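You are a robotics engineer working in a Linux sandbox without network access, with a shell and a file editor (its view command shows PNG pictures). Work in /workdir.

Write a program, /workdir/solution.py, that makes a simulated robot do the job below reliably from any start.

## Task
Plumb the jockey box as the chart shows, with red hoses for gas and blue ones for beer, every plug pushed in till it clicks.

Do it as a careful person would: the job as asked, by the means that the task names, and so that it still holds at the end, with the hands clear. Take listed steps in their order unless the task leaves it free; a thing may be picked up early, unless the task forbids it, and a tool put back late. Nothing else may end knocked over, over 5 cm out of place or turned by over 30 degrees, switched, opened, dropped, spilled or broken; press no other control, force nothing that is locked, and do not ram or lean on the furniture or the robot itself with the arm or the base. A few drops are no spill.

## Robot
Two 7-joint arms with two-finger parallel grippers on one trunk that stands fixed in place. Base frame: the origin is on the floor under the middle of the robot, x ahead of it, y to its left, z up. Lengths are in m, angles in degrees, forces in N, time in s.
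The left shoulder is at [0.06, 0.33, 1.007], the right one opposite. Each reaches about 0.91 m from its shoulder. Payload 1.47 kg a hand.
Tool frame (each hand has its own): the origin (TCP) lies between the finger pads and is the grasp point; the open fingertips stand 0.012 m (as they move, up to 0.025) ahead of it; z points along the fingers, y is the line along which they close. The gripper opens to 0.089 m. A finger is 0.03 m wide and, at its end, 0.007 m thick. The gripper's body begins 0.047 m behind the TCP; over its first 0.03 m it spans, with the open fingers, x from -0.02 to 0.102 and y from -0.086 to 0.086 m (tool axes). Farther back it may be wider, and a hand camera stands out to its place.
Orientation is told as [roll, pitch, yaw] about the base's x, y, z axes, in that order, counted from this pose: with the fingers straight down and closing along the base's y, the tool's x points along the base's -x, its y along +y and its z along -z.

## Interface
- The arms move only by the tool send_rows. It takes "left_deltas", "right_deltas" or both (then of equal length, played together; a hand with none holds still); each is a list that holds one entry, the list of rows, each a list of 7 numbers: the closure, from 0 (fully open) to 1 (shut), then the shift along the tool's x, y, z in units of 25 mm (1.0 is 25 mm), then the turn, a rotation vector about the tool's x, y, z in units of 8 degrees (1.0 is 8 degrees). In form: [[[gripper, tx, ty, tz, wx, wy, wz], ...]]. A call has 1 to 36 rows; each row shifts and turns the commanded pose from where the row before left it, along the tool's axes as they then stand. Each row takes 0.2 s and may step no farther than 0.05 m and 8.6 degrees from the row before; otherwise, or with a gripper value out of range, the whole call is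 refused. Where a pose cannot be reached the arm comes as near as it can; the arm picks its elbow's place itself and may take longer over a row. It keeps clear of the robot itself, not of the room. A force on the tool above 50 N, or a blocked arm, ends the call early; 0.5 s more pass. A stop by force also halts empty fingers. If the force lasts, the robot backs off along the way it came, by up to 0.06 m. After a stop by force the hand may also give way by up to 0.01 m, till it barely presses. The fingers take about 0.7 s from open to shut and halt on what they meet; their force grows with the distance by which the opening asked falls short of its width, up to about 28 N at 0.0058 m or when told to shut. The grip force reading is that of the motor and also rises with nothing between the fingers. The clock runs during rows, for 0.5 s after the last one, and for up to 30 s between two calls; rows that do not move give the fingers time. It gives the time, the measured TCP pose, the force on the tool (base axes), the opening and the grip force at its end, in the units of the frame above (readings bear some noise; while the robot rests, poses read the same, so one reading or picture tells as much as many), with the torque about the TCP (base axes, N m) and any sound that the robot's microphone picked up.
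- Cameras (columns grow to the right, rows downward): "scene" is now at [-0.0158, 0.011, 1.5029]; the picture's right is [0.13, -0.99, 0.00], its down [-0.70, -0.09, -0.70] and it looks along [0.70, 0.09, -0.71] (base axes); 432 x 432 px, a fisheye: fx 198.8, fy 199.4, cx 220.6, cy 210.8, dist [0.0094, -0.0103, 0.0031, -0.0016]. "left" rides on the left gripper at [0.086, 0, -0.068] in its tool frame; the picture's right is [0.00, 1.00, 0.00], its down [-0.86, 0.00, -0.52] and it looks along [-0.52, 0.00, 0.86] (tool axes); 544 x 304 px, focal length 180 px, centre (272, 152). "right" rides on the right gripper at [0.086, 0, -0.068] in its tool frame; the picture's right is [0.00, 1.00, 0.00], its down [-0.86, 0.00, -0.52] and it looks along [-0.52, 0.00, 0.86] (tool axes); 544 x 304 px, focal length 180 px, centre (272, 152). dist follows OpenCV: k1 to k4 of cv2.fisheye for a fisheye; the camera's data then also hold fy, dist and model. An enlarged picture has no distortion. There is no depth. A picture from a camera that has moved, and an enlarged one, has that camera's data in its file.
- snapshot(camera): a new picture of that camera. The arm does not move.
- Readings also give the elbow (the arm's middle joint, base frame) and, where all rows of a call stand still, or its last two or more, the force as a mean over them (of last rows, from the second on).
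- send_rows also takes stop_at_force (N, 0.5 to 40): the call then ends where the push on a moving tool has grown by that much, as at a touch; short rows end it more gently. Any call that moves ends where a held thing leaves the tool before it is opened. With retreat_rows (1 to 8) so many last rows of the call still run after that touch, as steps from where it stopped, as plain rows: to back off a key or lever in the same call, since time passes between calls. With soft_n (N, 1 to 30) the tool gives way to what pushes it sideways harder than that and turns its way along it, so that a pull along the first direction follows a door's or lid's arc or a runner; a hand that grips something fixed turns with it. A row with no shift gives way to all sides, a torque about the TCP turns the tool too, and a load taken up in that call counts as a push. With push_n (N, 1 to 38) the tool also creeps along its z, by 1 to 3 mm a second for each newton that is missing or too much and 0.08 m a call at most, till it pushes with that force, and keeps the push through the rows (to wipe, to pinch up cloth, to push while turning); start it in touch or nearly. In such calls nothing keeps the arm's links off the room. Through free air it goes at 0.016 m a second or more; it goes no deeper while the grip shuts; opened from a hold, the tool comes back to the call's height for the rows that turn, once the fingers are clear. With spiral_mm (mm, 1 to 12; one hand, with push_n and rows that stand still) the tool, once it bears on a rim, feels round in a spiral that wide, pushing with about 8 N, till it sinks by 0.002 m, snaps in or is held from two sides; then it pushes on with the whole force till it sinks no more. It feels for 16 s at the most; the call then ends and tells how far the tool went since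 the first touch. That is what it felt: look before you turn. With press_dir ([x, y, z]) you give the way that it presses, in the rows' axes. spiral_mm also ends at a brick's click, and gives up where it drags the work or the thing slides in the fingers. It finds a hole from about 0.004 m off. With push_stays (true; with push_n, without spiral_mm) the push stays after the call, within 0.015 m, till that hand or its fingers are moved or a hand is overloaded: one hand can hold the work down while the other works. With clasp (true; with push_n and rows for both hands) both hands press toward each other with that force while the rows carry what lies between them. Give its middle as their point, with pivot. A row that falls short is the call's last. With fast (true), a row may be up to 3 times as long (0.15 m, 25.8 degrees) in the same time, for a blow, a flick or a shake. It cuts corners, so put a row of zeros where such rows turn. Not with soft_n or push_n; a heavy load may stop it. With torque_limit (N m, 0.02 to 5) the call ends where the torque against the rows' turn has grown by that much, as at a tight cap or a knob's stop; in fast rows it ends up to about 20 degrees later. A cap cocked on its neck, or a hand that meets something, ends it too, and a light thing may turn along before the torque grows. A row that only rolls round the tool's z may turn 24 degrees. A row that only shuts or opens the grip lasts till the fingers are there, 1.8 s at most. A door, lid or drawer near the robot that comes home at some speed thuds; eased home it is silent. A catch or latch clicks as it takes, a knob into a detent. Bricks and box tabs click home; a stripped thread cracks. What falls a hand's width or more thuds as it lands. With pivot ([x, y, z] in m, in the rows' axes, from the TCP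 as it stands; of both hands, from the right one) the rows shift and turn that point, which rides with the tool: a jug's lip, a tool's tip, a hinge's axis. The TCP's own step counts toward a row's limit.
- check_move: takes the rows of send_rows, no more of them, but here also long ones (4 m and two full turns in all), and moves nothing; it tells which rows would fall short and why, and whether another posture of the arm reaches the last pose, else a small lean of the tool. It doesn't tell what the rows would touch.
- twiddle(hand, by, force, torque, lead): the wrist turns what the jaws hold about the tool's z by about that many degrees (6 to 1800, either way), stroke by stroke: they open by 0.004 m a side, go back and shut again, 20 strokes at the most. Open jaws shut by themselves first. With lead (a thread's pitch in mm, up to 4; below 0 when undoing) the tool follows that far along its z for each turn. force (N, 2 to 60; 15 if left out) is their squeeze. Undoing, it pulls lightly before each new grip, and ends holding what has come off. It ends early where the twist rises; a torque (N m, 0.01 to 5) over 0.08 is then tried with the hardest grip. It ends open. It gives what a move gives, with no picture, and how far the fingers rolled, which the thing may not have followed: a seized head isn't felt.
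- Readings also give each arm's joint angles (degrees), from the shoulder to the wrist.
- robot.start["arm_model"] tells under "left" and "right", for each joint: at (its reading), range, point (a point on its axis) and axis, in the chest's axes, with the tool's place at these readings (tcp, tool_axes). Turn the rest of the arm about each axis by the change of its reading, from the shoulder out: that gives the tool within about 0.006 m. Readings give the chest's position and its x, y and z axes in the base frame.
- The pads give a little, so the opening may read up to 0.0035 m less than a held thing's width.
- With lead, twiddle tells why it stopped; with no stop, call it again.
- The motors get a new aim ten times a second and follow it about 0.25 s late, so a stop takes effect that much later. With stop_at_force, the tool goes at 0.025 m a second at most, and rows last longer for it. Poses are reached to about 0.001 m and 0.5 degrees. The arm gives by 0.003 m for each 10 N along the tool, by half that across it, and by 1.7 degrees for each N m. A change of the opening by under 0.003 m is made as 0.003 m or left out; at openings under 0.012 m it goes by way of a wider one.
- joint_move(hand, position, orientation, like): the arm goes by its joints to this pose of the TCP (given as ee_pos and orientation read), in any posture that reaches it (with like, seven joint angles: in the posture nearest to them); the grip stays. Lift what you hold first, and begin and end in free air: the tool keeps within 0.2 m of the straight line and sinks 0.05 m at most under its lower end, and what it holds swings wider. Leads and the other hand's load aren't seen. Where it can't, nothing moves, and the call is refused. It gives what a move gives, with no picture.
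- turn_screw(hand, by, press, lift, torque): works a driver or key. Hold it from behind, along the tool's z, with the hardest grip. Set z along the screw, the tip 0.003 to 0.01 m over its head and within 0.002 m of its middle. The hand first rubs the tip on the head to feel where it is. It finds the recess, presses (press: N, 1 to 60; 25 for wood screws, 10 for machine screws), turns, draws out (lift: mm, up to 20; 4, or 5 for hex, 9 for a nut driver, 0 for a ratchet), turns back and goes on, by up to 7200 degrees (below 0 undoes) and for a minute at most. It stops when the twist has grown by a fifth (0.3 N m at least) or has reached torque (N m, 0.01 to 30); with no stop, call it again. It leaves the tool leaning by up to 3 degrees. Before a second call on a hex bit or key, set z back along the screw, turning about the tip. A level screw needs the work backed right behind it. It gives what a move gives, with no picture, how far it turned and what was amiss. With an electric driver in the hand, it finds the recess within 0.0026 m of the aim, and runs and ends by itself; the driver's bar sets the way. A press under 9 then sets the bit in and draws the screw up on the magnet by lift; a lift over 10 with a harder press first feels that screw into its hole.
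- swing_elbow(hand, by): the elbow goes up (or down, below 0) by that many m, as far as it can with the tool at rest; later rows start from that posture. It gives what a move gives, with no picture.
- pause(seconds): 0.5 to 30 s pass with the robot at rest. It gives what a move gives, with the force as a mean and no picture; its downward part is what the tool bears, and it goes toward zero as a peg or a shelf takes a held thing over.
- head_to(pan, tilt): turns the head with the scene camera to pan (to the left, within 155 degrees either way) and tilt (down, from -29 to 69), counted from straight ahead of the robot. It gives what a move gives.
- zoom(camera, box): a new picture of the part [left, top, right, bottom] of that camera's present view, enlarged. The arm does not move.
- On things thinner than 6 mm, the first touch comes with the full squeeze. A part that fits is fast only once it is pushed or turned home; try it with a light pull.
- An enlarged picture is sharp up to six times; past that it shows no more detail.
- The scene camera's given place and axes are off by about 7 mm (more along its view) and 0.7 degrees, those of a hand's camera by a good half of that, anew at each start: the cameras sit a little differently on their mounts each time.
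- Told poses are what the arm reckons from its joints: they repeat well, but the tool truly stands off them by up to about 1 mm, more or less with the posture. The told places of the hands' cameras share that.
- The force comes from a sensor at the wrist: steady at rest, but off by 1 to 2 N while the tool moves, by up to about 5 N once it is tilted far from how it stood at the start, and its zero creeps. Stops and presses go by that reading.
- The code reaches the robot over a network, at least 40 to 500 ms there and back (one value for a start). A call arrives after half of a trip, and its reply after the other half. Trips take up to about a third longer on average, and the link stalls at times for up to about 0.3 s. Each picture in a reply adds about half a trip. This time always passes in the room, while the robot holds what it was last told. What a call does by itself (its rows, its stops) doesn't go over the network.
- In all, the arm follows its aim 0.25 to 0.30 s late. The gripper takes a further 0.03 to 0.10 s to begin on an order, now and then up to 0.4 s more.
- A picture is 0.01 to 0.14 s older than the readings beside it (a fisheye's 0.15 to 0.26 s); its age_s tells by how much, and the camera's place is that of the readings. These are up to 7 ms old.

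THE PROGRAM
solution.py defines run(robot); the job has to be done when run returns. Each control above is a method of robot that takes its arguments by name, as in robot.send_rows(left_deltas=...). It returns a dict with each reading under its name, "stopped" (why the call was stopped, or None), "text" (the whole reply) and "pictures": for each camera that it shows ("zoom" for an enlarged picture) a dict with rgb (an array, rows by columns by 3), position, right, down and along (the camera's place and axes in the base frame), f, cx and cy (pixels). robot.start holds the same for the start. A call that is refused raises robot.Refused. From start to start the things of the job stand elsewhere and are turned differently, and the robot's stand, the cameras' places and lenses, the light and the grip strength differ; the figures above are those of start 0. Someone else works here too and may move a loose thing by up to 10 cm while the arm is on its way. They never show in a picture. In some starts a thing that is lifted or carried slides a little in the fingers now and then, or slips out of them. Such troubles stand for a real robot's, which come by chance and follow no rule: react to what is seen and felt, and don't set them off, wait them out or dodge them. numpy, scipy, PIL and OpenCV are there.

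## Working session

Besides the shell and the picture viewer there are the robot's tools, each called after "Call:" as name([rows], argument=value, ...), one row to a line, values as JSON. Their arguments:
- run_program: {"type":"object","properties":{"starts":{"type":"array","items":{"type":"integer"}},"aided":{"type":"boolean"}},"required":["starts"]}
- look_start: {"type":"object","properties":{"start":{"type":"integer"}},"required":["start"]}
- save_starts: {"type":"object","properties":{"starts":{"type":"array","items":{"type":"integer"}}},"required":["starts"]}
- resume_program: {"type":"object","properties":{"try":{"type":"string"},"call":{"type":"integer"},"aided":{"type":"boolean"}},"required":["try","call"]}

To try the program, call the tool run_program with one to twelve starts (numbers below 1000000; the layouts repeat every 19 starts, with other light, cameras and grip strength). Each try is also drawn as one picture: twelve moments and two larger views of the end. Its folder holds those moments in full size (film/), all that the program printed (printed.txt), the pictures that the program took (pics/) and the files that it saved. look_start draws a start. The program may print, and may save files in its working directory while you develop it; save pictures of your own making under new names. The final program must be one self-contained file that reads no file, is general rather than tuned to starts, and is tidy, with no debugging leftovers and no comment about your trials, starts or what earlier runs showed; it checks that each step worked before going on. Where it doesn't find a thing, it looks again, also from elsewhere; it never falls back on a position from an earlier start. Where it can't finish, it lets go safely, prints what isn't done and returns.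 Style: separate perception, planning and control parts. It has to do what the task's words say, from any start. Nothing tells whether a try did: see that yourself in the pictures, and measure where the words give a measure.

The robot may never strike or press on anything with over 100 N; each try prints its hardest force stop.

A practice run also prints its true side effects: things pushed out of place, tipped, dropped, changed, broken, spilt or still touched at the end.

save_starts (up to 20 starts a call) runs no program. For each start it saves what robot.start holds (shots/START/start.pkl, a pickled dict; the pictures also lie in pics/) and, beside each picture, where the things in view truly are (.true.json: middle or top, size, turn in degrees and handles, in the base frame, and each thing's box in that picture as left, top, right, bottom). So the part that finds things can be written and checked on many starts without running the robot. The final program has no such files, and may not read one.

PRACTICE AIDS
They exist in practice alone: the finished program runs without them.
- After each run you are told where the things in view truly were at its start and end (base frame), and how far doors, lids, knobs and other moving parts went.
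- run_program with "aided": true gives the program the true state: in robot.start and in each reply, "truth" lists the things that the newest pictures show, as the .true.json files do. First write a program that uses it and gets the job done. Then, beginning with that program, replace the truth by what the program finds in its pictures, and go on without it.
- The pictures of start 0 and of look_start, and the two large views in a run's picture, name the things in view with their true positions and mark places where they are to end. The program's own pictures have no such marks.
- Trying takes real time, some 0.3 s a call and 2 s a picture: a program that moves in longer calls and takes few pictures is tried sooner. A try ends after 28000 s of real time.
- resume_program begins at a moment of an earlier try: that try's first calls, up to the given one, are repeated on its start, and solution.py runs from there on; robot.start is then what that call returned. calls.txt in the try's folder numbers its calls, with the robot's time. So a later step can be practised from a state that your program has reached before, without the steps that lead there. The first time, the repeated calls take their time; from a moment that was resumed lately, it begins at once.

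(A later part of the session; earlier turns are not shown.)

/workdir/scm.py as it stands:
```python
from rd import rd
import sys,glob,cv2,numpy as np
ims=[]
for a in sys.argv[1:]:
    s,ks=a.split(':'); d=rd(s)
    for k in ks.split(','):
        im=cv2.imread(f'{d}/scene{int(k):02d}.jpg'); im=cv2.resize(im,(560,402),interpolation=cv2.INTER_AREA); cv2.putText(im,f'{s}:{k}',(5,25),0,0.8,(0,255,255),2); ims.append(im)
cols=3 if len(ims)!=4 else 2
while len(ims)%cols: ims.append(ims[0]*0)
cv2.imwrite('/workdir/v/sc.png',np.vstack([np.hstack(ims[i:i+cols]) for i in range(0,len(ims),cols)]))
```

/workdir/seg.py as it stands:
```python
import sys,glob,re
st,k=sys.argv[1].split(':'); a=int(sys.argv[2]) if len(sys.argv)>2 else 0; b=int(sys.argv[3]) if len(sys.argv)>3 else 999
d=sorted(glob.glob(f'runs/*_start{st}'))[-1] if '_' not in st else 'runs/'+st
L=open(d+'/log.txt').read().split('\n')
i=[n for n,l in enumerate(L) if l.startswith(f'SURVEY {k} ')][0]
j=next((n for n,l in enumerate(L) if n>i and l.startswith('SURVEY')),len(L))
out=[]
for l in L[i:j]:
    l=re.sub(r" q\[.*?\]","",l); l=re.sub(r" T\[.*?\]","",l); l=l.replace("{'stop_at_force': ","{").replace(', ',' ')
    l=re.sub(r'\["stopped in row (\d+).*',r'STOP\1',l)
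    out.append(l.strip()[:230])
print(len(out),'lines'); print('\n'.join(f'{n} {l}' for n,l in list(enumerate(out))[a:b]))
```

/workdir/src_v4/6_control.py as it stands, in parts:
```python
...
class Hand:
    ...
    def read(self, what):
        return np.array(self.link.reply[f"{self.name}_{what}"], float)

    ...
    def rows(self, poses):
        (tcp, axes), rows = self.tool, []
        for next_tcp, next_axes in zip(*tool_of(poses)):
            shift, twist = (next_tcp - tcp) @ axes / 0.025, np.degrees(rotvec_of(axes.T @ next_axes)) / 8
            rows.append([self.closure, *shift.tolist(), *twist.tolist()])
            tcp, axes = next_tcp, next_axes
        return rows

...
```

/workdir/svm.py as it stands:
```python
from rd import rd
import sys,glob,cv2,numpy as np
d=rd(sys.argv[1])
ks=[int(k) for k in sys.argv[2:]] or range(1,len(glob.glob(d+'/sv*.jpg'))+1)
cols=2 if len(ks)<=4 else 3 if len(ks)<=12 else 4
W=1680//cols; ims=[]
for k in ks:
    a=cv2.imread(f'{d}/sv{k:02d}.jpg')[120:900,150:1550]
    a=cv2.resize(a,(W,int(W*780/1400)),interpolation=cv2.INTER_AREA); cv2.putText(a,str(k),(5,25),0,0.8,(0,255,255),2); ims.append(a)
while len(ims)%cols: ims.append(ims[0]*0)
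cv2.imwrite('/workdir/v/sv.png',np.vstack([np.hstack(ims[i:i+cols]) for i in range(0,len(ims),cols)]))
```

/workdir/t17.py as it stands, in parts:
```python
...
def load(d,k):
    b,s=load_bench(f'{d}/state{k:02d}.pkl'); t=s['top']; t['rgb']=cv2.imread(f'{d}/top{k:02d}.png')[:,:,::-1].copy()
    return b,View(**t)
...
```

```bash
cd /workdir && grep -A6 "^table" runs/030_start133/log.txt | cut -c1-400; python seg.py 133:12 28 75; python - <<'EOF'
import json,glob
for f in glob.glob('/workdir/shots/0/pics/*scene*.true.json')[:1]:
    for t in json.load(open(f)): print({k:v for k,v in t.items() if k in('name','middle','top','size','turn')})
EOF
```

```text
table 0.7388 [('l', 'keg', True), ('l', 'keg', True), ('l', 'keg', True), ('l', 'keg', True), ('l', 'reg', True), ('l', 'reg', True), ('r', 'keg', False), ('r', 'keg', True), ('r', 'keg', True), ('r', 'keg', True), ('r', 'box', True), ('r', 'box', True)]
{'scene': [0.3, 0.2, -5.2, -0.0, -0.1, -0.4], 'left': [-0.3, -1.7, -3.4, 0.1, 0.2, 0.1], 'right': [0.8, -2.6, -4.7, -0.2, 0.5, 0.4]}
   regulator ('stout', 'cider') [[708.2, 275.4, 790.2], [704.1, 211.2, 790.2]] 64.3
   box ('stout', 'cider') [[692.9, 47.6, 798.9], [693.0, -22.4, 798.8]] 70.0
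   keg ('cider', 'cider') [[720.8, -210.1, 908.4], [722.3, -261.3, 908.9]] 51.2
   keg ('stout', 'stout') [[719.4, 442.8, 904.5], [714.7, 390.6, 904.9]] 52.4
SURVEY 1 call 67 {} ['r P(0.51,-0.26,-91,0.99)-P(0.52,0.45,90,0.98) 0.648 u0', 'r P(0.62,-0.22,-92,0.99)-P(0.58,0.49,93,0.98) 0.648 u0', 'b P(0.56,0.37,94,0.98)-P(0.60,-0.34,-87,0.96) 0.650 u0', 'b P(0.47,-0.26,-89,0.98)-P(0.47,0.45,91,0.96) 0.648 u0']
72 lines
28 t1527.2 l [0.6336 0.2801 0.7894] [0.1 -15.9 -3.5] F[-0.5 -0.2 0.0] w0.0167 {10}
29 ring 0.92 [-0.  -0.4 -0. ] plug 0.31 [ 0.1 -0.7 -0.2] 0.6
30 held07 standoff [35.   0.  -0.9] call 692
31 t1529.7 l [0.661 0.2782 0.7908] [0.2 -16.5 -3.7] F[-0.7 -0.5 -0.2] w0.0167 {8}
32 t1530.7 l [0.6679 0.2781 0.7902] [-0.3 -17.0 -3.5] F[-0.6 -0.4 -0.3] w0.0167 {6}
33 t1533.4 l [0.678 0.2776 0.7913] [0.2 -16.3 -3.6] F[2.8 -0.5 -1.2] w0.0167 {9} STOP9
34 mouth 0.0 0.0 4.8
35 t1534.2 l [0.6786 0.2778 0.7909] [-0.1 -16.7 -3.8] F[-3.4 0.5 2.2] w0.0167
36 t1535.0 l [0.6808 0.2776 0.791] [0.1 -16.6 -3.9] F[-6.1 0.3 2.6] w0.0167
37 t1535.8 l [0.6815 0.2774 0.7911] [0.1 -16.2 -3.4] F[-10.4 0.2 3.4] w0.0167
38 t1536.6 l [0.6824 0.2772 0.7911] [-0.3 -16.4 -3.3] F[-15.0 0.8 4.6] w0.0167
39 t1537.4 l [0.6829 0.2775 0.7916] [0.3 -15.8 -4.0] F[-18.9 1.2 4.3] w0.0167
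40 t1538.2 l [0.685 0.2768 0.7913] [-0.2 -16.0 -2.8] F[-20.3 1.5 3.2] w0.0167
41 t1539.0 l [0.6854 0.2771 0.791] [0.1 -17.1 -3.4] F[-25.5 1.2 5.2] w0.0167
42 t1539.8 l [0.6853 0.2776 0.7913] [-0.1 -16.7 -4.1] F[-23.8 0.4 3.4] w0.0167
43 t1540.6 l [0.6852 0.2772 0.7923] [-0.3 -14.8 -3.7] F[-26.3 1.7 3.0] w0.0167
44 t1541.4 l [0.6853 0.2767 0.7914] [0.0 -16.0 -2.7] F[-21.9 1.0 -0.6] w0.0167
45 t1542.2 l [0.6855 0.2771 0.7906] [0.3 -18.7 -3.0] F[-27.3 1.9 4.2] w0.0167
46 t1543.0 l [0.6855 0.2777 0.7911] [0.2 -17.6 -4.8] F[-23.3 -0.1 -1.2] w0.0167
47 t1543.8 l [0.6854 0.2777 0.7927] [-0.2 -13.7 -4.3] F[-29.0 1.6 1.5] w0.0167
48 t1544.6 l [0.6856 0.2767 0.7914] [0.3 -16.0 -2.5] F[-21.6 1.3 -1.5] w0.0167
49 t1545.4 l [0.6857 0.2771 0.7907] [0.1 -19.0 -2.9] F[-27.4 1.6 2.6] w0.0167
50 t1546.2 l [0.6858 0.2778 0.7911] [-0.4 -17.6 -4.6] F[-25.8 0.4 -0.3] w0.0167
51 t1547.0 l [0.6854 0.2778 0.7926] [-0.1 -14.1 -4.5] F[-24.3 1.3 -2.0] w0.0167
52 t1547.8 l [0.6858 0.2765 0.7918] [0.4 -15.6 -2.2] F[-26.0 1.4 0.8] w0.0165
53 t1548.8 l [0.686 0.2771 0.7904] [-0.1 -19.4 -3.1] F[-24.3 1.1 1.3] w0.0167
54 t1549.6 l [0.686 0.278 0.7914] [-0.1 -17.6 -4.9] F[-27.1 1.1 0.5] w0.0165
55 t1550.4 l [0.6854 0.2777 0.7928] [0.1 -13.8 -4.2] F[-23.2 1.5 -2.0] w0.0165
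56 t1551.2 l [0.6858 0.2768 0.7922] [0.1 -15.5 -2.4] F[-26.6 2.0 1.1] w0.0165
57 pressed 21 False 12.6 [-0.3  1.4] [-26.1   2.2   1.1]
58 t1552.0 l [0.6851 0.277 0.7919] [-0.3 -16.9 -2.6] F[8.4 -1.0 -13.3] w0.0167
59 t1553.6 l [0.6743 0.276 0.7934] [0.0 -18.0 -3.1] F[-7.0 -0.2 0.4] w0.0167 {15} STOP5
60 t1554.8 l [0.6743 0.2761 0.7935] [-0.2 -18.1 -3.1] F[-0.4 -1.0 -3.0] w0.0167 {8} STOP3
61 t1555.9 l [0.6742 0.2761 0.7934] [0.1 -17.9 -3.3] F[-0.6 -1.1 -2.7] w0.0167 {10} STOP1
62 TROUBLE the left hand was stopped on its way
63 scene26 call 722
64 t1557.0 l [0.6739 0.2761 0.7935] [-0.1 -17.7 -2.9] F[-1.1 -1.3 -1.5] w0.0167 {10} STOP1
65 t1557.0 r [0.5071 -0.2252 0.9584] [0.3 -16.1 -89.9] F[-0.3 0.8 -0.3] w0.0165 {10} STOP1
66 t1558.0 l [0.6738 0.2764 0.7941] [-0.2 -17.2 -3.4] F[-1.1 -0.2 0.0] w0.0316
67 t1561.8 l [0.6505 0.2776 0.871] [-0.1 -17.2 -3.4] F[-0.6 -0.1 0.1] w0.0316 {8}
68 t1591.1 l [0.1997 0.5495 1.1302] [0.1 -0.1 45.1] F[-0.5 0.3 -0.2] w0.0316 {8}
69 t1596.6 r [0.5072 -0.2252 0.9584] [0.3 -16.1 -89.9] F[-0.4 0.7 0.0] w0.0316  ['heard: thud']
70 t1600.5 r [0.5068 -0.2028 1.0356] [0.3 -16.1 -89.9] F[-0.6 0.6 -0.3] w0.0316 {8}
71 t1620.9 r [0.1995 -0.5495 1.13] [-0.2 0.0 -45.1] F[-0.4 0.6 -0.2] w0.0316 {8}Traceback (most recent call last):
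  File "<stdin>", line 3, in <module>
AttributeError: 'str' object has no attribute 'items'
```

```bash
cd /workdir && sed -i 's/l=re.sub(r" T\\\[.\*?\\\]","",l); /l=l if "T" in sys.argv else re.sub(r" T\\[.*?\\]","",l); /' seg.py && python seg.py 133:12 35 50 T; python seg.py 133:21 34 62 T | cut -c1-120; python - <<'EOF'
import json,glob
for f in glob.glob('/workdir/shots/0/pics/*scene*.true.json')[:1]:
    J=json.load(open(f)); print(str(J)[:2500])
EOF
```

```text
72 lines
35 t1534.2 l [0.6786 0.2778 0.7909] [-0.1 -16.7 -3.8] F[-3.4 0.5 2.2] T[0.0 -0.16 -0.01] w0.0167
36 t1535.0 l [0.6808 0.2776 0.791] [0.1 -16.6 -3.9] F[-6.1 0.3 2.6] T[0.0 -0.07 -0.02] w0.0167
37 t1535.8 l [0.6815 0.2774 0.7911] [0.1 -16.2 -3.4] F[-10.4 0.2 3.4] T[0.01 -0.01 -0.03] w0.0167
38 t1536.6 l [0.6824 0.2772 0.7911] [-0.3 -16.4 -3.3] F[-15.0 0.8 4.6] T[0.03 0.02 -0.02] w0.0167
39 t1537.4 l [0.6829 0.2775 0.7916] [0.3 -15.8 -4.0] F[-18.9 1.2 4.3] T[0.03 0.12 0.0] w0.0167
40 t1538.2 l [0.685 0.2768 0.7913] [-0.2 -16.0 -2.8] F[-20.3 1.5 3.2] T[0.04 0.17 0.11] w0.0167
41 t1539.0 l [0.6854 0.2771 0.791] [0.1 -17.1 -3.4] F[-25.5 1.2 5.2] T[0.06 0.37 0.25] w0.0167
42 t1539.8 l [0.6853 0.2776 0.7913] [-0.1 -16.7 -4.1] F[-23.8 0.4 3.4] T[0.09 0.32 0.39] w0.0167
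43 t1540.6 l [0.6852 0.2772 0.7923] [-0.3 -14.8 -3.7] F[-26.3 1.7 3.0] T[-0.06 0.19 0.35] w0.0167
44 t1541.4 l [0.6853 0.2767 0.7914] [0.0 -16.0 -2.7] F[-21.9 1.0 -0.6] T[0.0 0.37 0.13] w0.0167
45 t1542.2 l [0.6855 0.2771 0.7906] [0.3 -18.7 -3.0] F[-27.3 1.9 4.2] T[0.1 0.72 0.23] w0.0167
46 t1543.0 l [0.6855 0.2777 0.7911] [0.2 -17.6 -4.8] F[-23.3 -0.1 -1.2] T[-0.04 0.38 0.62] w0.0167
47 t1543.8 l [0.6854 0.2777 0.7927] [-0.2 -13.7 -4.3] F[-29.0 1.6 1.5] T[-0.1 0.21 0.43] w0.0167
48 t1544.6 l [0.6856 0.2767 0.7914] [0.3 -16.0 -2.5] F[-21.6 1.3 -1.5] T[0.1 0.38 0.14] w0.0167
49 t1545.4 l [0.6857 0.2771 0.7907] [0.1 -19.0 -2.9] F[-27.4 1.6 2.6] T[0.07 0.69 0.26] w0.0167
79 lines
34 t2325.4 l [0.6526 -0.021 0.799] [0.3 -21.9 -0.1] F[-0.3 -0.2 -0.3] T[0.01 -0.05 -0.05] w0.0167 {6}
35 t2327.2 l [0.6568 -0.021 0.7996] [0.0 -22.0 0.2] F[-0.3 -0.2 -0.1] T[0.01 -0.03 -0.05] w0.0167 {9} STOP6
36 mouth 0.0 0.0 -1.3
37 t2328.2 l [0.6499 -0.0208 0.7999] [0.0 -22.5 0.2] F[-0.5 -0.1 -0.2] T[0.02 -0.06 -0.05] w0.0167 {15}
38 t2329.0 l [0.6464 -0.0219 0.8014] [0.0 -22.0 -0.4] F[-0.3 0.0 -0.3] T[0.0 -0.06 -0.06] w0.0167 {8}
39 t2330.0 l [0.6524 -0.0204 0.8014] [0.0 -22.0 0.2] F[-0.6 -0.2 -0.4] T[0.02 -0.09 -0.04] w0.0167 {6}
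40 t2332.4 l [0.6644 -0.0209 0.8005] [0.1 -22.0 0.2] F[-4.8 0.4 -1.6] T[0.02 0.04 -0.03] w0.0167 {9}
41 mouth 0.0 0.0018000000000000002 6.3
42 t2333.2 l [0.6663 -0.0208 0.8005] [0.2 -22.0 0.2] F[-8.2 1.9 0.1] T[0.04 0.07 0.0] w0.0167
43 t2334.0 l [0.6666 -0.0209 0.8004] [0.0 -22.2 0.3] F[-13.4 3.5 1.8] T[0.08 0.13 0.01] w0.0167
44 t2334.8 l [0.6667 -0.0207 0.8005] [0.0 -21.9 0.1] F[-16.7 2.9 2.1] T[0.08 0.23 0.0] w0.0167
45 t2335.6 l [0.6668 -0.0207 0.8007] [0.1 -21.7 -0.2] F[-20.7 3.9 2.3] T[0.11 0.31 -0.01] w0.0167
46 t2336.4 l [0.6668 -0.0205 0.8007] [-0.1 -21.7 -0.4] F[-19.7 2.5 1.7] T[0.1 0.33 -0.05] w0.0167
47 t2337.2 l [0.6669 -0.0209 0.8008] [-0.1 -21.6 0.4] F[-22.3 2.1 1.6] T[0.08 0.41 -0.09] w0.0167
48 t2338.0 l [0.6672 -0.0205 0.7998] [0.1 -23.2 0.2] F[-25.5 2.0 1.9] T[0.13 0.51 -0.09] w0.0167
49 t2338.8 l [0.6673 -0.02 0.8004] [-0.2 -22.3 -0.8] F[-25.1 1.9 2.0] T[0.07 0.48 -0.11] w0.0165
50 t2339.6 l [0.6678 -0.0208 0.8016] [0.3 -20.5 -0.1] F[-23.0 1.3 -0.2] T[0.02 0.45 -0.13] w0.0165
51 t2340.4 l [0.6681 -0.0213 0.8008] [0.0 -21.7 1.1] F[-24.2 1.2 0.0] T[0.01 0.41 -0.21] w0.0165
52 t2341.2 l [0.6685 -0.021 0.7996] [-0.2 -24.6 0.6] F[-24.0 0.2 0.4] T[0.02 0.5 -0.16] w0.0165
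53 t2342.0 l [0.6687 -0.0199 0.8006] [0.1 -22.9 -1.7] F[-25.2 -0.6 0.2] T[0.06 0.45 -0.07] w0.0167
54 t2343.3 l [0.6686 -0.0203 0.8018] [0.1 -19.4 -0.7] F[-26.8 1.0 -0.1] T[0.09 0.2 -0.23] w0.0167
55 t2344.1 l [0.6682 -0.0213 0.801] [-0.1 -21.3 1.6] F[-24.7 1.0 0.0] T[-0.04 0.47 -0.46] w0.0165
56 t2344.9 l [0.6687 -0.021 0.7995] [-0.2 -25.2 1.0] F[-22.3 -0.7 -0.7] T[0.0 0.55 -0.23] w0.0165
57 t2345.7 l [0.669 -0.0201 0.8006] [0.3 -22.8 -1.5] F[-27.9 0.6 1.0] T[0.09 0.39 -0.13] w0.0167
58 t2346.5 l [0.6689 -0.0201 0.8017] [-0.1 -19.6 -0.7] F[-21.8 -1.3 -2.3] T[0.06 0.21 -0.38] w0.0167
59 t2347.3 l [0.6688 -0.0213 0.8013] [0.2 -21.1 1.3] F[-29.1 3.2 1.2] T[-0.01 0.46 -0.5] w0.0167
60 t2348.1 l [0.6685 -0.0211 0.7998] [-0.4 -25.5 1.0] F[-21.2 -1.9 -1.4] T[0.04 0.57 -0.24] w0.0165
61 t2348.9 l [0.6687 -0.0199 0.8006] [0.3 -22.8 -1.7] F[-26.2 -0.1 0.5] T[0.11 0.39 -0.1] w0.0167
{'time_s': 0.0, 'things': [{'name': 'blue hose', 'centre': [0.47, 0.097, 0.744], 'corners': [[0.469, -0.223, 0.748], [0.468, 0.417, 0.748], [0.468, 0.417, 0.748], [0.469, -0.223, 0.748]], 'top_z': 0.748, 'box': [149, 243, 283, 259]}, {'name': 'blue hose plug', 'centre': [0.468, 0.443, 0.748], 'size': [0.017, 0.017, 0.055], 'yaw': 178.0, 'tilt': 90, 'foot_top_z': [0.74, 0.757]}, {'name': 'blue hose plug', 'centre': [0.469, -0.248, 0.748], 'size': [0.017, 0.017, 0.055], 'yaw': 176.0, 'tilt': 90, 'foot_top_z': [0.74, 0.757]}, {'name': 'red hose', 'centre': [0.511, 0.103, 0.744], 'corners': [[0.505, -0.218, 0.748], [0.518, 0.422, 0.748], [0.518, 0.422, 0.748], [0.505, -0.218, 0.748]], 'top_z': 0.748, 'box': [152, 236, 282, 253]}, {'name': 'red hose plug', 'centre': [0.518, 0.448, 0.748], 'size': [0.017, 0.017, 0.055], 'yaw': 176.0, 'tilt': 90, 'foot_top_z': [0.74, 0.757]}, {'name': 'red hose plug', 'centre':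 [0.505, -0.243, 0.748], 'size': [0.017, 0.017, 0.055], 'yaw': 177.0, 'tilt': 90, 'foot_top_z': [0.74, 0.757]}, {'name': 'blue hose', 'centre': [0.579, 0.021, 0.744], 'corners': [[0.594, -0.299, 0.748], [0.563, 0.341, 0.748], [0.563, 0.341, 0.748], [0.594, -0.299, 0.748]], 'top_z': 0.748, 'box': [170, 229, 296, 240]}, {'name': 'blue hose plug', 'centre': [0.562, 0.367, 0.748], 'size': [0.017, 0.017, 0.055], 'yaw': 176.0, 'tilt': 90, 'foot_top_z': [0.74, 0.757]}, {'name': 'blue hose plug', 'centre': [0.595, -0.324, 0.748], 'size': [0.017, 0.017, 0.055], 'yaw': 127.0, 'tilt': 90, 'foot_top_z': [0.74, 0.757]}, {'name': 'red hose', 'centre': [0.6, 0.141, 0.744], 'corners': [[0.619, -0.178, 0.748], [0.582, 0.461, 0.748], [0.582, 0.461, 0.748], [0.619, -0.178, 0.748]], 'top_z': 0.748, 'box': [150, 225, 273, 234]}, {'name': 'red hose plug', 'centre': [0.581, 0.486, 0.748], 'size': [0.017, 0.017, 0.055], 'yaw': 166.0, 'tilt': 90, 'foot_top_z': [0.74, 0.757]}, {'name': 'red hose plug', 'centre': [0.617, -0.204, 0.748], 'size': [0.017, 0.017, 0.055], 'yaw': 129.0, 'tilt': 90, 'foot_top_z': [0.74, 0.757]}]}
```

```bash
cd /workdir && cat src/6_control.py | sed -n 1,150p; cat > t31.py <<'EOF'
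import glob,re,sys,numpy as np
from scipy.spatial.transform import Rotation as R
def P(l):
    a=[np.array(eval(x)) for x in re.findall(r'\[[-\d., e]+\]',l)[:4]]
    return a
out=[]
for d in sorted(glob.glob('runs/02[89]_*')+glob.glob('runs/03*')):
    try: L=[x.strip() for x in open(d+'/log.txt').read().split('\n')]
    except: continue
    for n,l in enumerate(L):
        if l.startswith('ring'):
            rest=P(next(x for x in L[n-1::-1] if x.startswith('t'))); tilt=l.split()[-1]
        if l.startswith('pressed'):
            c=int(l.split()[1]); rows=[P(x) for x in L[n-c-1:n]]
            keg=rows[0][0][2]>0.9; hand=L[n-1].split()[1]
            M=R.from_euler('xyz',rows[0][1],degrees=True).as_matrix()
            left=M[:,1]
            inward=np.array([0,0,-1.]) if keg else np.cross(left,[0,0,1]); inward/=np.linalg.norm(inward); up=np.cross(inward,left)
            s=''
            for r in rows[max(0,min(c,9)-3):min(c,9)+(c>9)]:
                F=r[2]-rest[2]; T=r[3]-rest[3]-np.cross(0.027*inward-0.002*up,F)
                s+=f' | {-F@inward:4.0f} {T@left:5.2f} {T@up:5.2f}'
            out.append((keg,c,f"{d[9:]:9s} {'keg' if keg else 'pan'} {hand} P{c}{'+' if 'True' in l else '-'} tilt {tilt:>5s}{s}"))
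for o in sorted(out,key=lambda o:o[:2]): print(o[2])
EOF
python t31.py | awk 'NR%2==0 || $4 !~ /P[4-6]\+/'
```

```text
# ======================================================================================
# Control
# ======================================================================================

FULL_OPENING = 0.0888
PARK_POSTURE = (40, -65, -30, 130, -30, 110, -115)
CAMERA_PLACE = np.array([0.086, 0.0, -0.068])
CAMERA_AXES = np.array([[0.0, 1.0, 0.0], [-0.855, 0.0, -0.519], [-0.519, 0.0, 0.855]]).T


class Link:
    """Gives the robot its orders and keeps the newest readings."""

    def __init__(self, robot):
        self.robot, self.reply, self.clicks = robot, robot.start, 0

    def order(self, control, **arguments):
        try:
            self.reply = getattr(self.robot, control)(**arguments)
        except self.robot.Refused as refusal:
            raise Trouble(f"the robot refused a move ({refusal})")
        self.clicks += "snap" in self.reply["text"] or "click" in self.reply["text"]

    @property
    def stopped(self):
        return self.reply["stopped"]

    @property
    def touched(self):
        """Whether the last move was ended by a force."""
        return "force" in (self.stopped or "")


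class Hand:
    """One arm with its gripper and its camera."""

    def __init__(self, link, name):
        self.link, self.robot, self.name = link, link.robot, name
        self.pose, self.closure = park_pose(name), 0.0
        self.mount = np.zeros(6)

    def read(self, what):
        return np.array(self.link.reply[f"{self.name}_{what}"], float)

    @property
    def tool(self):
        return self.read("ee_pos"), Rotation.from_euler("xyz", self.read("orientation"), degrees=True).as_matrix() @ FINGERS_DOWN

    @property
    def point(self):
        """The measured place of the point between the fingertips."""
        tcp, axes = self.tool
        return tcp + axes @ HOLD_POINT

    @property
    def force(self):
        return self.read("ft_force")

    @property
    def holds_plug(self):
        return 0.0135 < self.read("width") < 0.0195

    @property
    def holds_hose(self):
        return 0.002 < self.read("width") < 0.0105

    @property
    def here(self):
        """The measured pose; `pose` is the one last asked for."""
        pitch, roll, yaw = Rotation.from_matrix(self.tool[1] @ FINGERS_DOWN).as_euler("yxz")
        return pose_at(self.point, self.pose[3] + wrap(yaw - self.pose[3]), pitch, roll)

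    @property
    def is_parked(self):
        return np.linalg.norm(self.point - park_pose(self.name)[:3]) < 0.02

    def rows(self, poses):
        (tcp, axes), rows = self.tool, []
        for next_tcp, next_axes in zip(*tool_of(poses)):
            shift, twist = (next_tcp - tcp) @ axes / 0.025, np.degrees(rotvec_of(axes.T @ next_axes)) / 8
            rows.append([self.closure, *shift.tolist(), *twist.tolist()])
            tcp, axes = next_tcp, next_axes
        return rows

    def send(self, rows, **options):
        send_together([self], [rows], **options)

    def reaches(self, waypoints):
        """Whether the arm could pass through these poses from where it is."""
        poses = through(self.pose, waypoints, step=0.3, twist=0.6)
        try:
            answer = self.robot.check_move(**{f"{self.name}_deltas": [self.rows(poses)]})
        except self.robot.Refused as refusal:
            note("   refused", refusal)  #DEV
            return False
        if "every row is in reach" not in answer["text"]: note("   check", len(poses), answer["text"][:300])  #DEV
        return "every row is in reach" in answer["text"]

    def distances(self, poses):
        """How far the hand is from each of these poses, turns counted in."""
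        (tcp, axes), (tcps, all_axes) = self.tool, tool_of(poses)
        return np.linalg.norm(tcps - tcp, axis=1) + 0.1 * np.linalg.norm(all_axes - axes, axis=(1, 2))

    def move(self, *waypoints, **options):
        return move_together([self], [waypoints], **options)

    def nudge(self, shift, twist=np.zeros(3)):
        """Shift and turn the hand's aim a little, whatever it presses on."""
        axes = self.tool[1]
        self.send([[self.closure, *(shift @ axes / 0.025).tolist(), *(np.degrees(twist @ axes) / 8).tolist()]])

    def go(self, *waypoints, **options):
        if not self.move(*waypoints, **options):
            raise Trouble(f"the {self.name} hand was stopped on its way")

    def jaws(self, opening):
        self.closure = float(np.clip(1 - opening / FULL_OPENING, 0, 1))
        self.send([[self.closure] + [0.0] * 6])

    def settle_in_park(self):
        """Go by the joints to the waiting posture."""
        self.pose = park_pose(self.name)
        tcp, axes = tool_of(self.pose)
        angles = Rotation.from_matrix(axes @ FINGERS_DOWN).as_euler("xyz", degrees=True)
        self.link.order("joint_move", hand=self.name, position=tcp.tolist(), orientation=angles.tolist(), like=list(PARK_POSTURE))

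    def raw_view(self, points=None, margin=0.03):
        """A picture from the hand's camera, enlarged round these points if any are given."""
        if points is None:
            return View.of(self.robot.snapshot(camera=self.name)["pictures"][self.name])
        tcp, axes = self.tool
        camera = View(None, tcp + axes @ CAMERA_PLACE, axes @ CAMERA_AXES, 180.0, np.array([272.0, 152.0]))
        pixels = camera.project(points)
        spare = margin * camera.f / np.linalg.norm(np.mean(points, 0) - camera.position)
        half = np.clip(np.max((np.ptp(pixels, axis=0) / 2 + spare) / camera.centre), 1 / 6, 1) * camera.centre
        middle = np.clip((pixels.min(0) + pixels.max(0)) / 2, half, 2 * camera.centre - half)
        box = np.round(np.r_[middle - half, middle + half]).astype(int).tolist()
        return View.of(self.robot.zoom(camera=self.name, box=box)["pictures"]["zoom"])

    def view(self, points=None, margin=0.03):
        return self.raw_view(points, margin).corrected(self.mount)


def send_together(hands, rows, **options):
    hands[0].link.order("send_rows", **{f"{hand.name}_deltas": [some] for hand, some in zip(hands, rows)}, **options)
    for hand in hands: trace(hand, options)  #DEV


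def move_together(hands, ways, step=0.035, **options):
start114  pan r P5+ tilt   0.4 |   10  0.14 -0.02 |   14  0.20 -0.07 |   19  0.31 -0.07
start115  pan r P5+ tilt  -1.5 |   10  0.18 -0.02 |   15  0.21 -0.04 |   17  0.33 -0.01
start117  pan l P5+ tilt   0.4 |   11  0.15  0.00 |   15  0.22  0.02 |   18  0.29  0.02
start119  pan l P5+ tilt   0.9 |   13  0.15  0.01 |   15  0.19  0.03 |   21  0.28  0.01
start126  pan l P5+ tilt   1.3 |   10  0.16 -0.00 |   13  0.19 -0.01 |   19  0.24  0.01
start128  pan l P5+ tilt   0.7 |   13  0.21  0.02 |   16  0.34  0.00 |   21  0.37  0.00
start133  pan l P5+ tilt   0.9 |   10  0.14 -0.00 |   14  0.20 -0.00 |   19  0.28  0.01
start136  pan l P5+ tilt   1.0 |   12  0.18 -0.00 |   17  0.26  0.02 |   19  0.30  0.02
start142  pan l P5+ tilt   0.8 |   11  0.23  0.06 |   14  0.30  0.03 |   18  0.36  0.03
start147  pan l P5+ tilt   1.2 |   11  0.16  0.03 |   15  0.20  0.00 |   19  0.33 -0.00
start115  pan l P6+ tilt  -2.0 |   14  0.22  0.01 |   17  0.29  0.01 |   20  0.37 -0.00
start118  pan r P6+ tilt  -3.1 |   10  0.18  0.02 |   14  0.25  0.04 |   18  0.33  0.05
start129  pan r P6+ tilt   0.8 |   13  0.21 -0.05 |   16  0.30 -0.06 |   19  0.40 -0.06
start136  pan r P6+ tilt   0.7 |   13  0.24 -0.02 |   15  0.27  0.00 |   18  0.25 -0.01
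start138  pan r P6+ tilt   0.5 |   12  0.20  0.01 |   16  0.31 -0.02 |   19  0.37  0.03
start117  pan r P7+ tilt   1.2 |   16  0.25 -0.08 |   19  0.25 -0.09 |   21  0.42 -0.09
start118  pan l P7+ tilt  -0.7 |   14  0.28 -0.02 |   17  0.34 -0.02 |   19  0.43  0.02
start119  pan l P7+ tilt   0.9 |   14  0.21  0.04 |   18  0.27  0.05 |   21  0.35  0.07
start128  pan r P7+ tilt   1.4 |   19  0.22 -0.04 |   20  0.34 -0.04 |   22  0.57 -0.02
start129  pan l P7+ tilt   1.6 |   14  0.17  0.00 |   19  0.29 -0.02 |   23  0.52 -0.03
start129  pan r P7+ tilt   2.0 |   17  0.34 -0.00 |   19  0.38 -0.02 |   19  0.48 -0.03
start138  pan r P7+ tilt   1.3 |   16  0.18 -0.06 |   20  0.26 -0.07 |   20  0.52 -0.08
start138  pan l P7+ tilt  -0.2 |   14  0.24  0.04 |   16  0.30  0.01 |   19  0.33  0.05
start142  pan r P7+ tilt   0.8 |   15  0.25 -0.03 |   18  0.26 -0.03 |   21  0.44 -0.05
start142  pan l P7+ tilt   1.0 |   17  0.26  0.04 |   20  0.37  0.02 |   21  0.53  0.03
start115  pan r P8+ tilt   1.8 |   17  0.20 -0.08 |   19  0.40 -0.09 |   22  0.38 -0.07
start118  pan l P8+ tilt  -0.2 |   20  0.43 -0.01 |   24  0.67  0.02 |   24  0.59  0.07
start126  pan l P8+ tilt   0.1 |   24  0.42  0.07 |   23  0.57  0.09 |   24  0.44  0.08
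start129  pan l P8+ tilt   0.8 |   15  0.21  0.07 |   17  0.27  0.06 |   20  0.35  0.10
start134  pan l P8+ tilt   1.3 |   21  0.25 -0.01 |   24  0.48 -0.01 |   21  0.39  0.03
start147  pan r P8+ tilt  -0.5 |   16  0.34 -0.04 |   20  0.53 -0.06 |   24  0.49  0.01
start147  pan l P8+ tilt   2.9 |   18  0.43 -0.06 |   23  0.51 -0.03 |   20  0.39 -0.02
start128  pan l P9+ tilt   0.0 |   24  0.50 -0.08 |   24  0.57 -0.10 |   23  0.42 -0.02
start134  pan r P9+ tilt  -3.9 |   17  0.33 -0.02 |   17  0.34  0.05 |   20  0.26  0.01
start133  pan l P13+ tilt  -2.5 |   22  0.60  0.23 |   25  0.49  0.44 |   23  0.41  0.20 |   22  0.44  0.11
start133  pan l P19+ tilt   0.2 |   22  0.30  0.02 |   26  0.30  0.04 |   26  0.22 -0.02 |   20  0.30 -0.15
start118  pan l P21- tilt  -4.8 |   22 -0.11  0.01 |   24 -0.27  0.04 |   27 -1.69 -0.06 |   22 -1.45 -0.12
start133  pan l P21- tilt   0.6 |   25  0.54  0.29 |   23  0.45  0.45 |   26  0.29  0.38 |   21  0.39  0.17
start133  pan l P21- tilt  -1.8 |   25  0.57 -0.11 |   25  0.54 -0.13 |   23  0.46 -0.13 |   24  0.42 -0.21
start133  pan l P21- tilt   0.2 |   25  0.44 -0.15 |   25  0.41 -0.09 |   24  0.28 -0.22 |   26  0.37 -0.38
start115  keg l P4+ tilt  -2.4 |    7  0.18  0.01 |   12  0.24  0.04 |   16  0.33  0.02
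start128  keg l P4+ tilt   1.0 |    9  0.15  0.03 |   13  0.27  0.04 |   17  0.33  0.04
start134  keg l P4+ tilt   1.3 |    9  0.22  0.09 |   14  0.31  0.07 |   18  0.42  0.05
start142  keg l P4+ tilt   0.9 |   10  0.17  0.00 |   15  0.28  0.02 |   18  0.31  0.01
start147  keg r P4+ tilt  -0.5 |    8  0.21 -0.00 |   13  0.26 -0.02 |   17  0.39 -0.06
start115  keg r P5+ tilt   1.0 |   11  0.25 -0.01 |   16  0.32 -0.04 |   19  0.37 -0.03
start117  keg r P5+ tilt  -0.8 |   12  0.21 -0.02 |   16  0.27 -0.07 |   19  0.41 -0.05
start118  keg r P5+ tilt  -1.9 |    8  0.11 -0.03 |   12  0.20 -0.01 |   17  0.28 -0.05
start119  keg r P5+ tilt   2.6 |   12  0.18 -0.05 |   15  0.25 -0.06 |   18  0.27 -0.04
start128  keg l P5+ tilt  -1.8 |   12  0.29 -0.01 |   17  0.41  0.00 |   20  0.45  0.00
start129  keg r P5+ tilt  -3.7 |   11  0.25  0.00 |   15  0.30 -0.02 |   20  0.40 -0.01
start136  keg r P5+ tilt   0.7 |   11  0.20 -0.05 |   14  0.26 -0.02 |   18  0.31 -0.01
start138  keg l P5+ tilt   0.2 |   11  0.13  0.02 |   15  0.26  0.05 |   20  0.32  0.03
start142  keg l P5+ tilt   1.2 |   16  0.33  0.03 |   18  0.34  0.04 |   20  0.34 -0.01
start147  keg l P5+ tilt   1.1 |   11  0.22  0.04 |   15  0.29  0.02 |   18  0.33  0.03
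start114  keg l P6+ tilt   1.0 |   12  0.26  0.03 |   14  0.31  0.01 |   18  0.36  0.03
start126  keg r P6+ tilt  -2.6 |   13  0.19 -0.02 |   17  0.26 -0.02 |   20  0.32 -0.01
start126  keg r P6+ tilt  -2.2 |   12  0.22 -0.04 |   15  0.29 -0.05 |   18  0.38 -0.05
start129  keg l P6+ tilt  -5.3 |   16  0.35  0.03 |   20  0.35  0.02 |   19  0.45 -0.04
start134  keg r P6+ tilt   0.8 |   14  0.19 -0.03 |   18  0.25 -0.03 |   20  0.36 -0.03
start138  keg l P6+ tilt   0.0 |   13  0.25 -0.07 |   16  0.29 -0.03 |   19  0.40 -0.04
start114  keg r P7+ tilt   0.3 |   14  0.23 -0.04 |   16  0.28 -0.06 |   19  0.39 -0.05
start117  keg l P7+ tilt   0.5 |   16  0.29  0.03 |   18  0.34  0.02 |   20  0.41 -0.00
start118  keg r P7+ tilt  -2.2 |   14  0.25  0.02 |   18  0.34 -0.00 |   22  0.50 -0.04
start119  keg r P7+ tilt   0.2 |   11  0.20 -0.00 |   15  0.25 -0.04 |   19  0.35 -0.04
start128  keg r P7+ tilt  -5.0 |   16  0.29  0.00 |   20  0.43  0.02 |   24  0.63  0.01
start129  keg l P7+ tilt   0.5 |   15  0.21  0.04 |   18  0.24  0.05 |   20  0.31  0.06
start136  keg l P7+ tilt   0.8 |   15  0.20 -0.04 |   18  0.24 -0.04 |   19  0.35 -0.07
start133  keg r P8+ tilt  -3.6 |   12  0.16 -0.02 |   16  0.31 -0.02 |   18  0.32 -0.01
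start133  keg r P21- tilt   0.2 |   25  0.35 -0.05 |   25  0.41  0.01 |   24  0.39 -0.00 |   25  0.39 -0.03
start133  keg r P21- tilt   5.3 |   25  0.29  0.01 |   24  0.35  0.01 |   24  0.35  0.03 |   26  0.35 -0.02
start133  keg r P21- tilt   3.0 |   15  0.20  0.01 |   19  0.17  0.03 |   22  0.14  0.00 |   22  0.26 -0.03
start133  keg r P21- tilt  -3.6 |   24  0.37 -0.01 |   25  0.40  0.02 |   25  0.41  0.02 |   24  0.40 -0.05
```

```bash
cd /workdir && grep -n "follow" runs/030_start133/log.txt | head -10; python scm.py 133:26; python svm.py 133 12 13 14 21 22; sed -n 150,200p src/6_control.py
```

```text
980:   follow regulator [[-11.2, -7.2]]
1352:   follow keg [[2.0, 0.8]]
1355:   follow keg [[-2.1, -1.6]]
def move_together(hands, ways, step=0.035, **options):
    """Take the hands through their waypoints in step; True if nothing stopped them on the way."""
    poses = through(np.array([hand.here for hand in hands]), np.swapaxes(ways, 0, 1), step=step)
    for first in range(0, len(poses), 36):
        parts = np.swapaxes(poses[first:first + 36], 0, 1)
        send_together(hands, [hand.rows(part) for hand, part in zip(hands, parts)], **options)
        away = np.max([hand.distances(part) for hand, part in zip(hands, parts)], axis=0)
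        arrived = away[-1] < 0.02 and not hands[0].link.stopped
        for hand, part in zip(hands, parts):
            hand.pose = part[-1 if arrived else away.argmin()]
        if not arrived:
            return False
    return True


class Head:
    """The scene camera, which looks the table over in enlarged tiles."""
    TILES = [(x, y) for y in (-0.31, 0.13) for x in (-0.88, -0.44, 0, 0.44, 0.88)]
    ANGLES = [(0, 57), (10, 53), (-10, 53), (0, 62)]

    def __init__(self, robot):
        self.robot, self.lens = robot, robot.start["pictures"]["scene"]
        self.mount, self.angles = np.zeros(6), itertools.cycle(self.ANGLES)

    def take_next_angle(self):
        pan, tilt = next(self.angles)
        self.robot.head_to(pan=pan, tilt=tilt)
        self.robot.pause(seconds=0.5)

    def pixel(self, x, y):
        """Where the fisheye shows the direction (x, y, 1) of the camera's frame."""
        lens, slope = self.lens, np.hypot(x, y) + 1e-9
        angle = np.arctan(slope)
        angle *= 1 + sum(k * angle ** (2 * i + 2) for i, k in enumerate(lens["dist"]))
        return lens["cx"] + lens["f"] * angle * x / slope, lens["cy"] + lens["fy"] * angle * y / slope

    def tile(self, x, y, half=0.23):
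        box = [self.pixel(x - half, y)[0], self.pixel(x, y - half)[1],
               self.pixel(x + half, y)[0], self.pixel(x, y + half)[1]]
        return View.of(self.robot.zoom(camera="scene", box=[round(edge) for edge in box])["pictures"]["zoom"])

    def raw_views(self):
        return [self.tile(x, y) for x, y in self.TILES]

    def views(self):
        return [view.corrected(self.mount) for view in self.raw_views()]
```

View /workdir/v/sv.png

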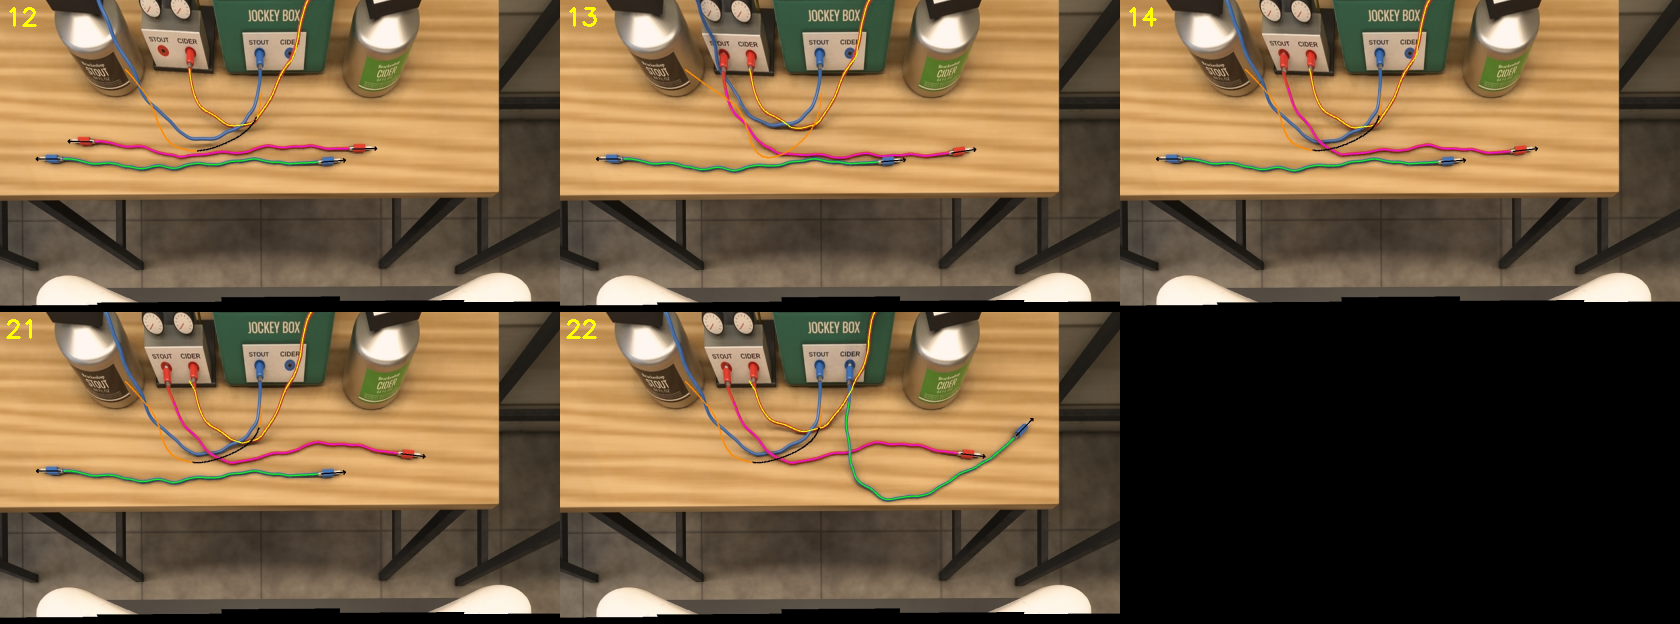

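```bash
cd /workdir && grep -n "HOLD_POINT =" -B3 -A3 src/*.py | cut -c1-170; sed -n '/^class Grip/,/^def [a-z]/p' src/4_model.py; sed -n '/^def plug_axes/,/^$/p' src/4_model.py; cat x2.py | head -30; cat ed.py; grep -n "held0[2-9]\|held1" runs/030_start133/log.txt
```

```text
src/4_model.py-9-# the plug, most of all for the tall box, to keep the gripper's body off the panel, and it
src/4_model.py-10-# rolls about the plug where something stands close beside it.
src/4_model.py-11-
src/4_model.py:12:HOLD_POINT = np.array([0.0, 0.0, 0.0213])
src/4_model.py-13-LEANS = {"regulator": np.radians([16, 25]), "box": np.radians([24]), "keg": np.radians([16])}
src/4_model.py-14-BLOCKED = 0.3
src/4_model.py-15-# A finished hose from its panel on: (share of the way across to the keg, share of its bow, height).
class Grip:
    """How a plug sits in a hand: the lean, and its tip's place (along, left, up) from the fingers."""
    lean: float
    tip: np.ndarray

    @classmethod
    def at(cls, pose, height):
        """The grip on a lying plug when the hand is at this pose, so high over the table."""
        return cls(-pose[4], np.array([STEM_END - HOLD_DISTANCE, 0.0, BODY_RADIUS - height]))

    @property
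    def middle(self):
        """The place of the middle of the plug's body."""
        return self.tip - [STEM_END - BODY_END / 2, 0, 0]

    def slipped(self, shift, tilt):
        """The grip after the plug has shifted and tilted about its middle."""
        return Grip(self.lean + tilt, (self.middle + shift) @ turn([0, tilt, 0]) + self.tip - self.middle)

    def pose_before(self, socket, like, gap):
        """The pose with the plug's tip this far before a socket, turned about the plug `like` another."""
        pose = pose_at(socket.at(-gap), like[3], np.pi / 2 * socket.on_keg - self.lean, like[5])
        return moved(pose, -plug_axes(pose, socket) @ self.tip)


# ---- Room for the hand ---------------------------------------------------------------

def hand_shape(opening):
def plug_axes(pose, socket):
    """The directions (along, left, up) of a plug that a hand at this pose holds before a socket."""
    return axes_at(pose[3], np.pi / 2 * socket.on_keg, pose[5])

def run(robot):
    job=resume_job(robot,'023_start85',1)
    sv=job.look_over(); b=job.bench
    hose=max(sv.hoses,key=lambda h:h.path[:,0].mean())
    end=max(hose.ends,key=lambda e:e.face[1])
    g=plug_grasps(end,FOR_PLUG_SHIFT,sv,b,['left'])[0]
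    hand=job.hands['left']
    job.take(hand,g)
    p=g.pose; T=b.table
    way=[lifted(g,0.04,0.005), pose_at([p[0]-0.06,p[1]-0.06,T+0.25],p[3],p[4]), pose_at([0.20,p[1]-0.06,T+0.25],p[3]+0.2,p[4]), pose_at([0.19,0.47,T+0.25],p[3]+0.2,p[4]), pose_at([0.26,0.56,T+0.03],p[3]+0.1,p[4])]
    for w in way:
        hand.move(w,stop_at_force=6); note_scene(job)
    job.set_down(hand); job.leave(hand,0.032)
    job.look_over()
def sub(f,a,b,n=1):
    s=open(f).read(); assert s.count(a)==n,(f,a,s.count(a)); open(f,'w').write(s.replace(a,b))
def cut(f,a,z,b):
    s=open(f).read(); i=s.index(a); j=s.index(z,i) if z else len(s); open(f,'w').write(s[:i]+b+s[j:])
H,P,O,B,M,L,C,J=['/workdir/src/'+n for n in ('0_head.py','1_perception.py','2_hoses.py','3_bench.py','4_model.py','5_plans.py','6_control.py','7_job.py')]
204:   held02 standoff [35.   0.  -0.7] call 306
312:   held03 standoff [35.   0.  -0.6] call 411
418:   held04 standoff [35.   0.  -0.6] call 513
510:   held05 standoff [35.   0.  -2.5] call 620
529:   held06 standoff [35.   0.  -0.3] call 638
577:   held07 standoff [35.   0.  -0.9] call 692
855:   held08 standoff [35.   0.  -2.1] call 1048
1125:   held09 standoff [35.   0.  -2.3] call 1417
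1207:   held10 standoff [35.   0.  -0.8] call 1492
1314:   held11 standoff [35.   0.  -0.2] call 1612
```

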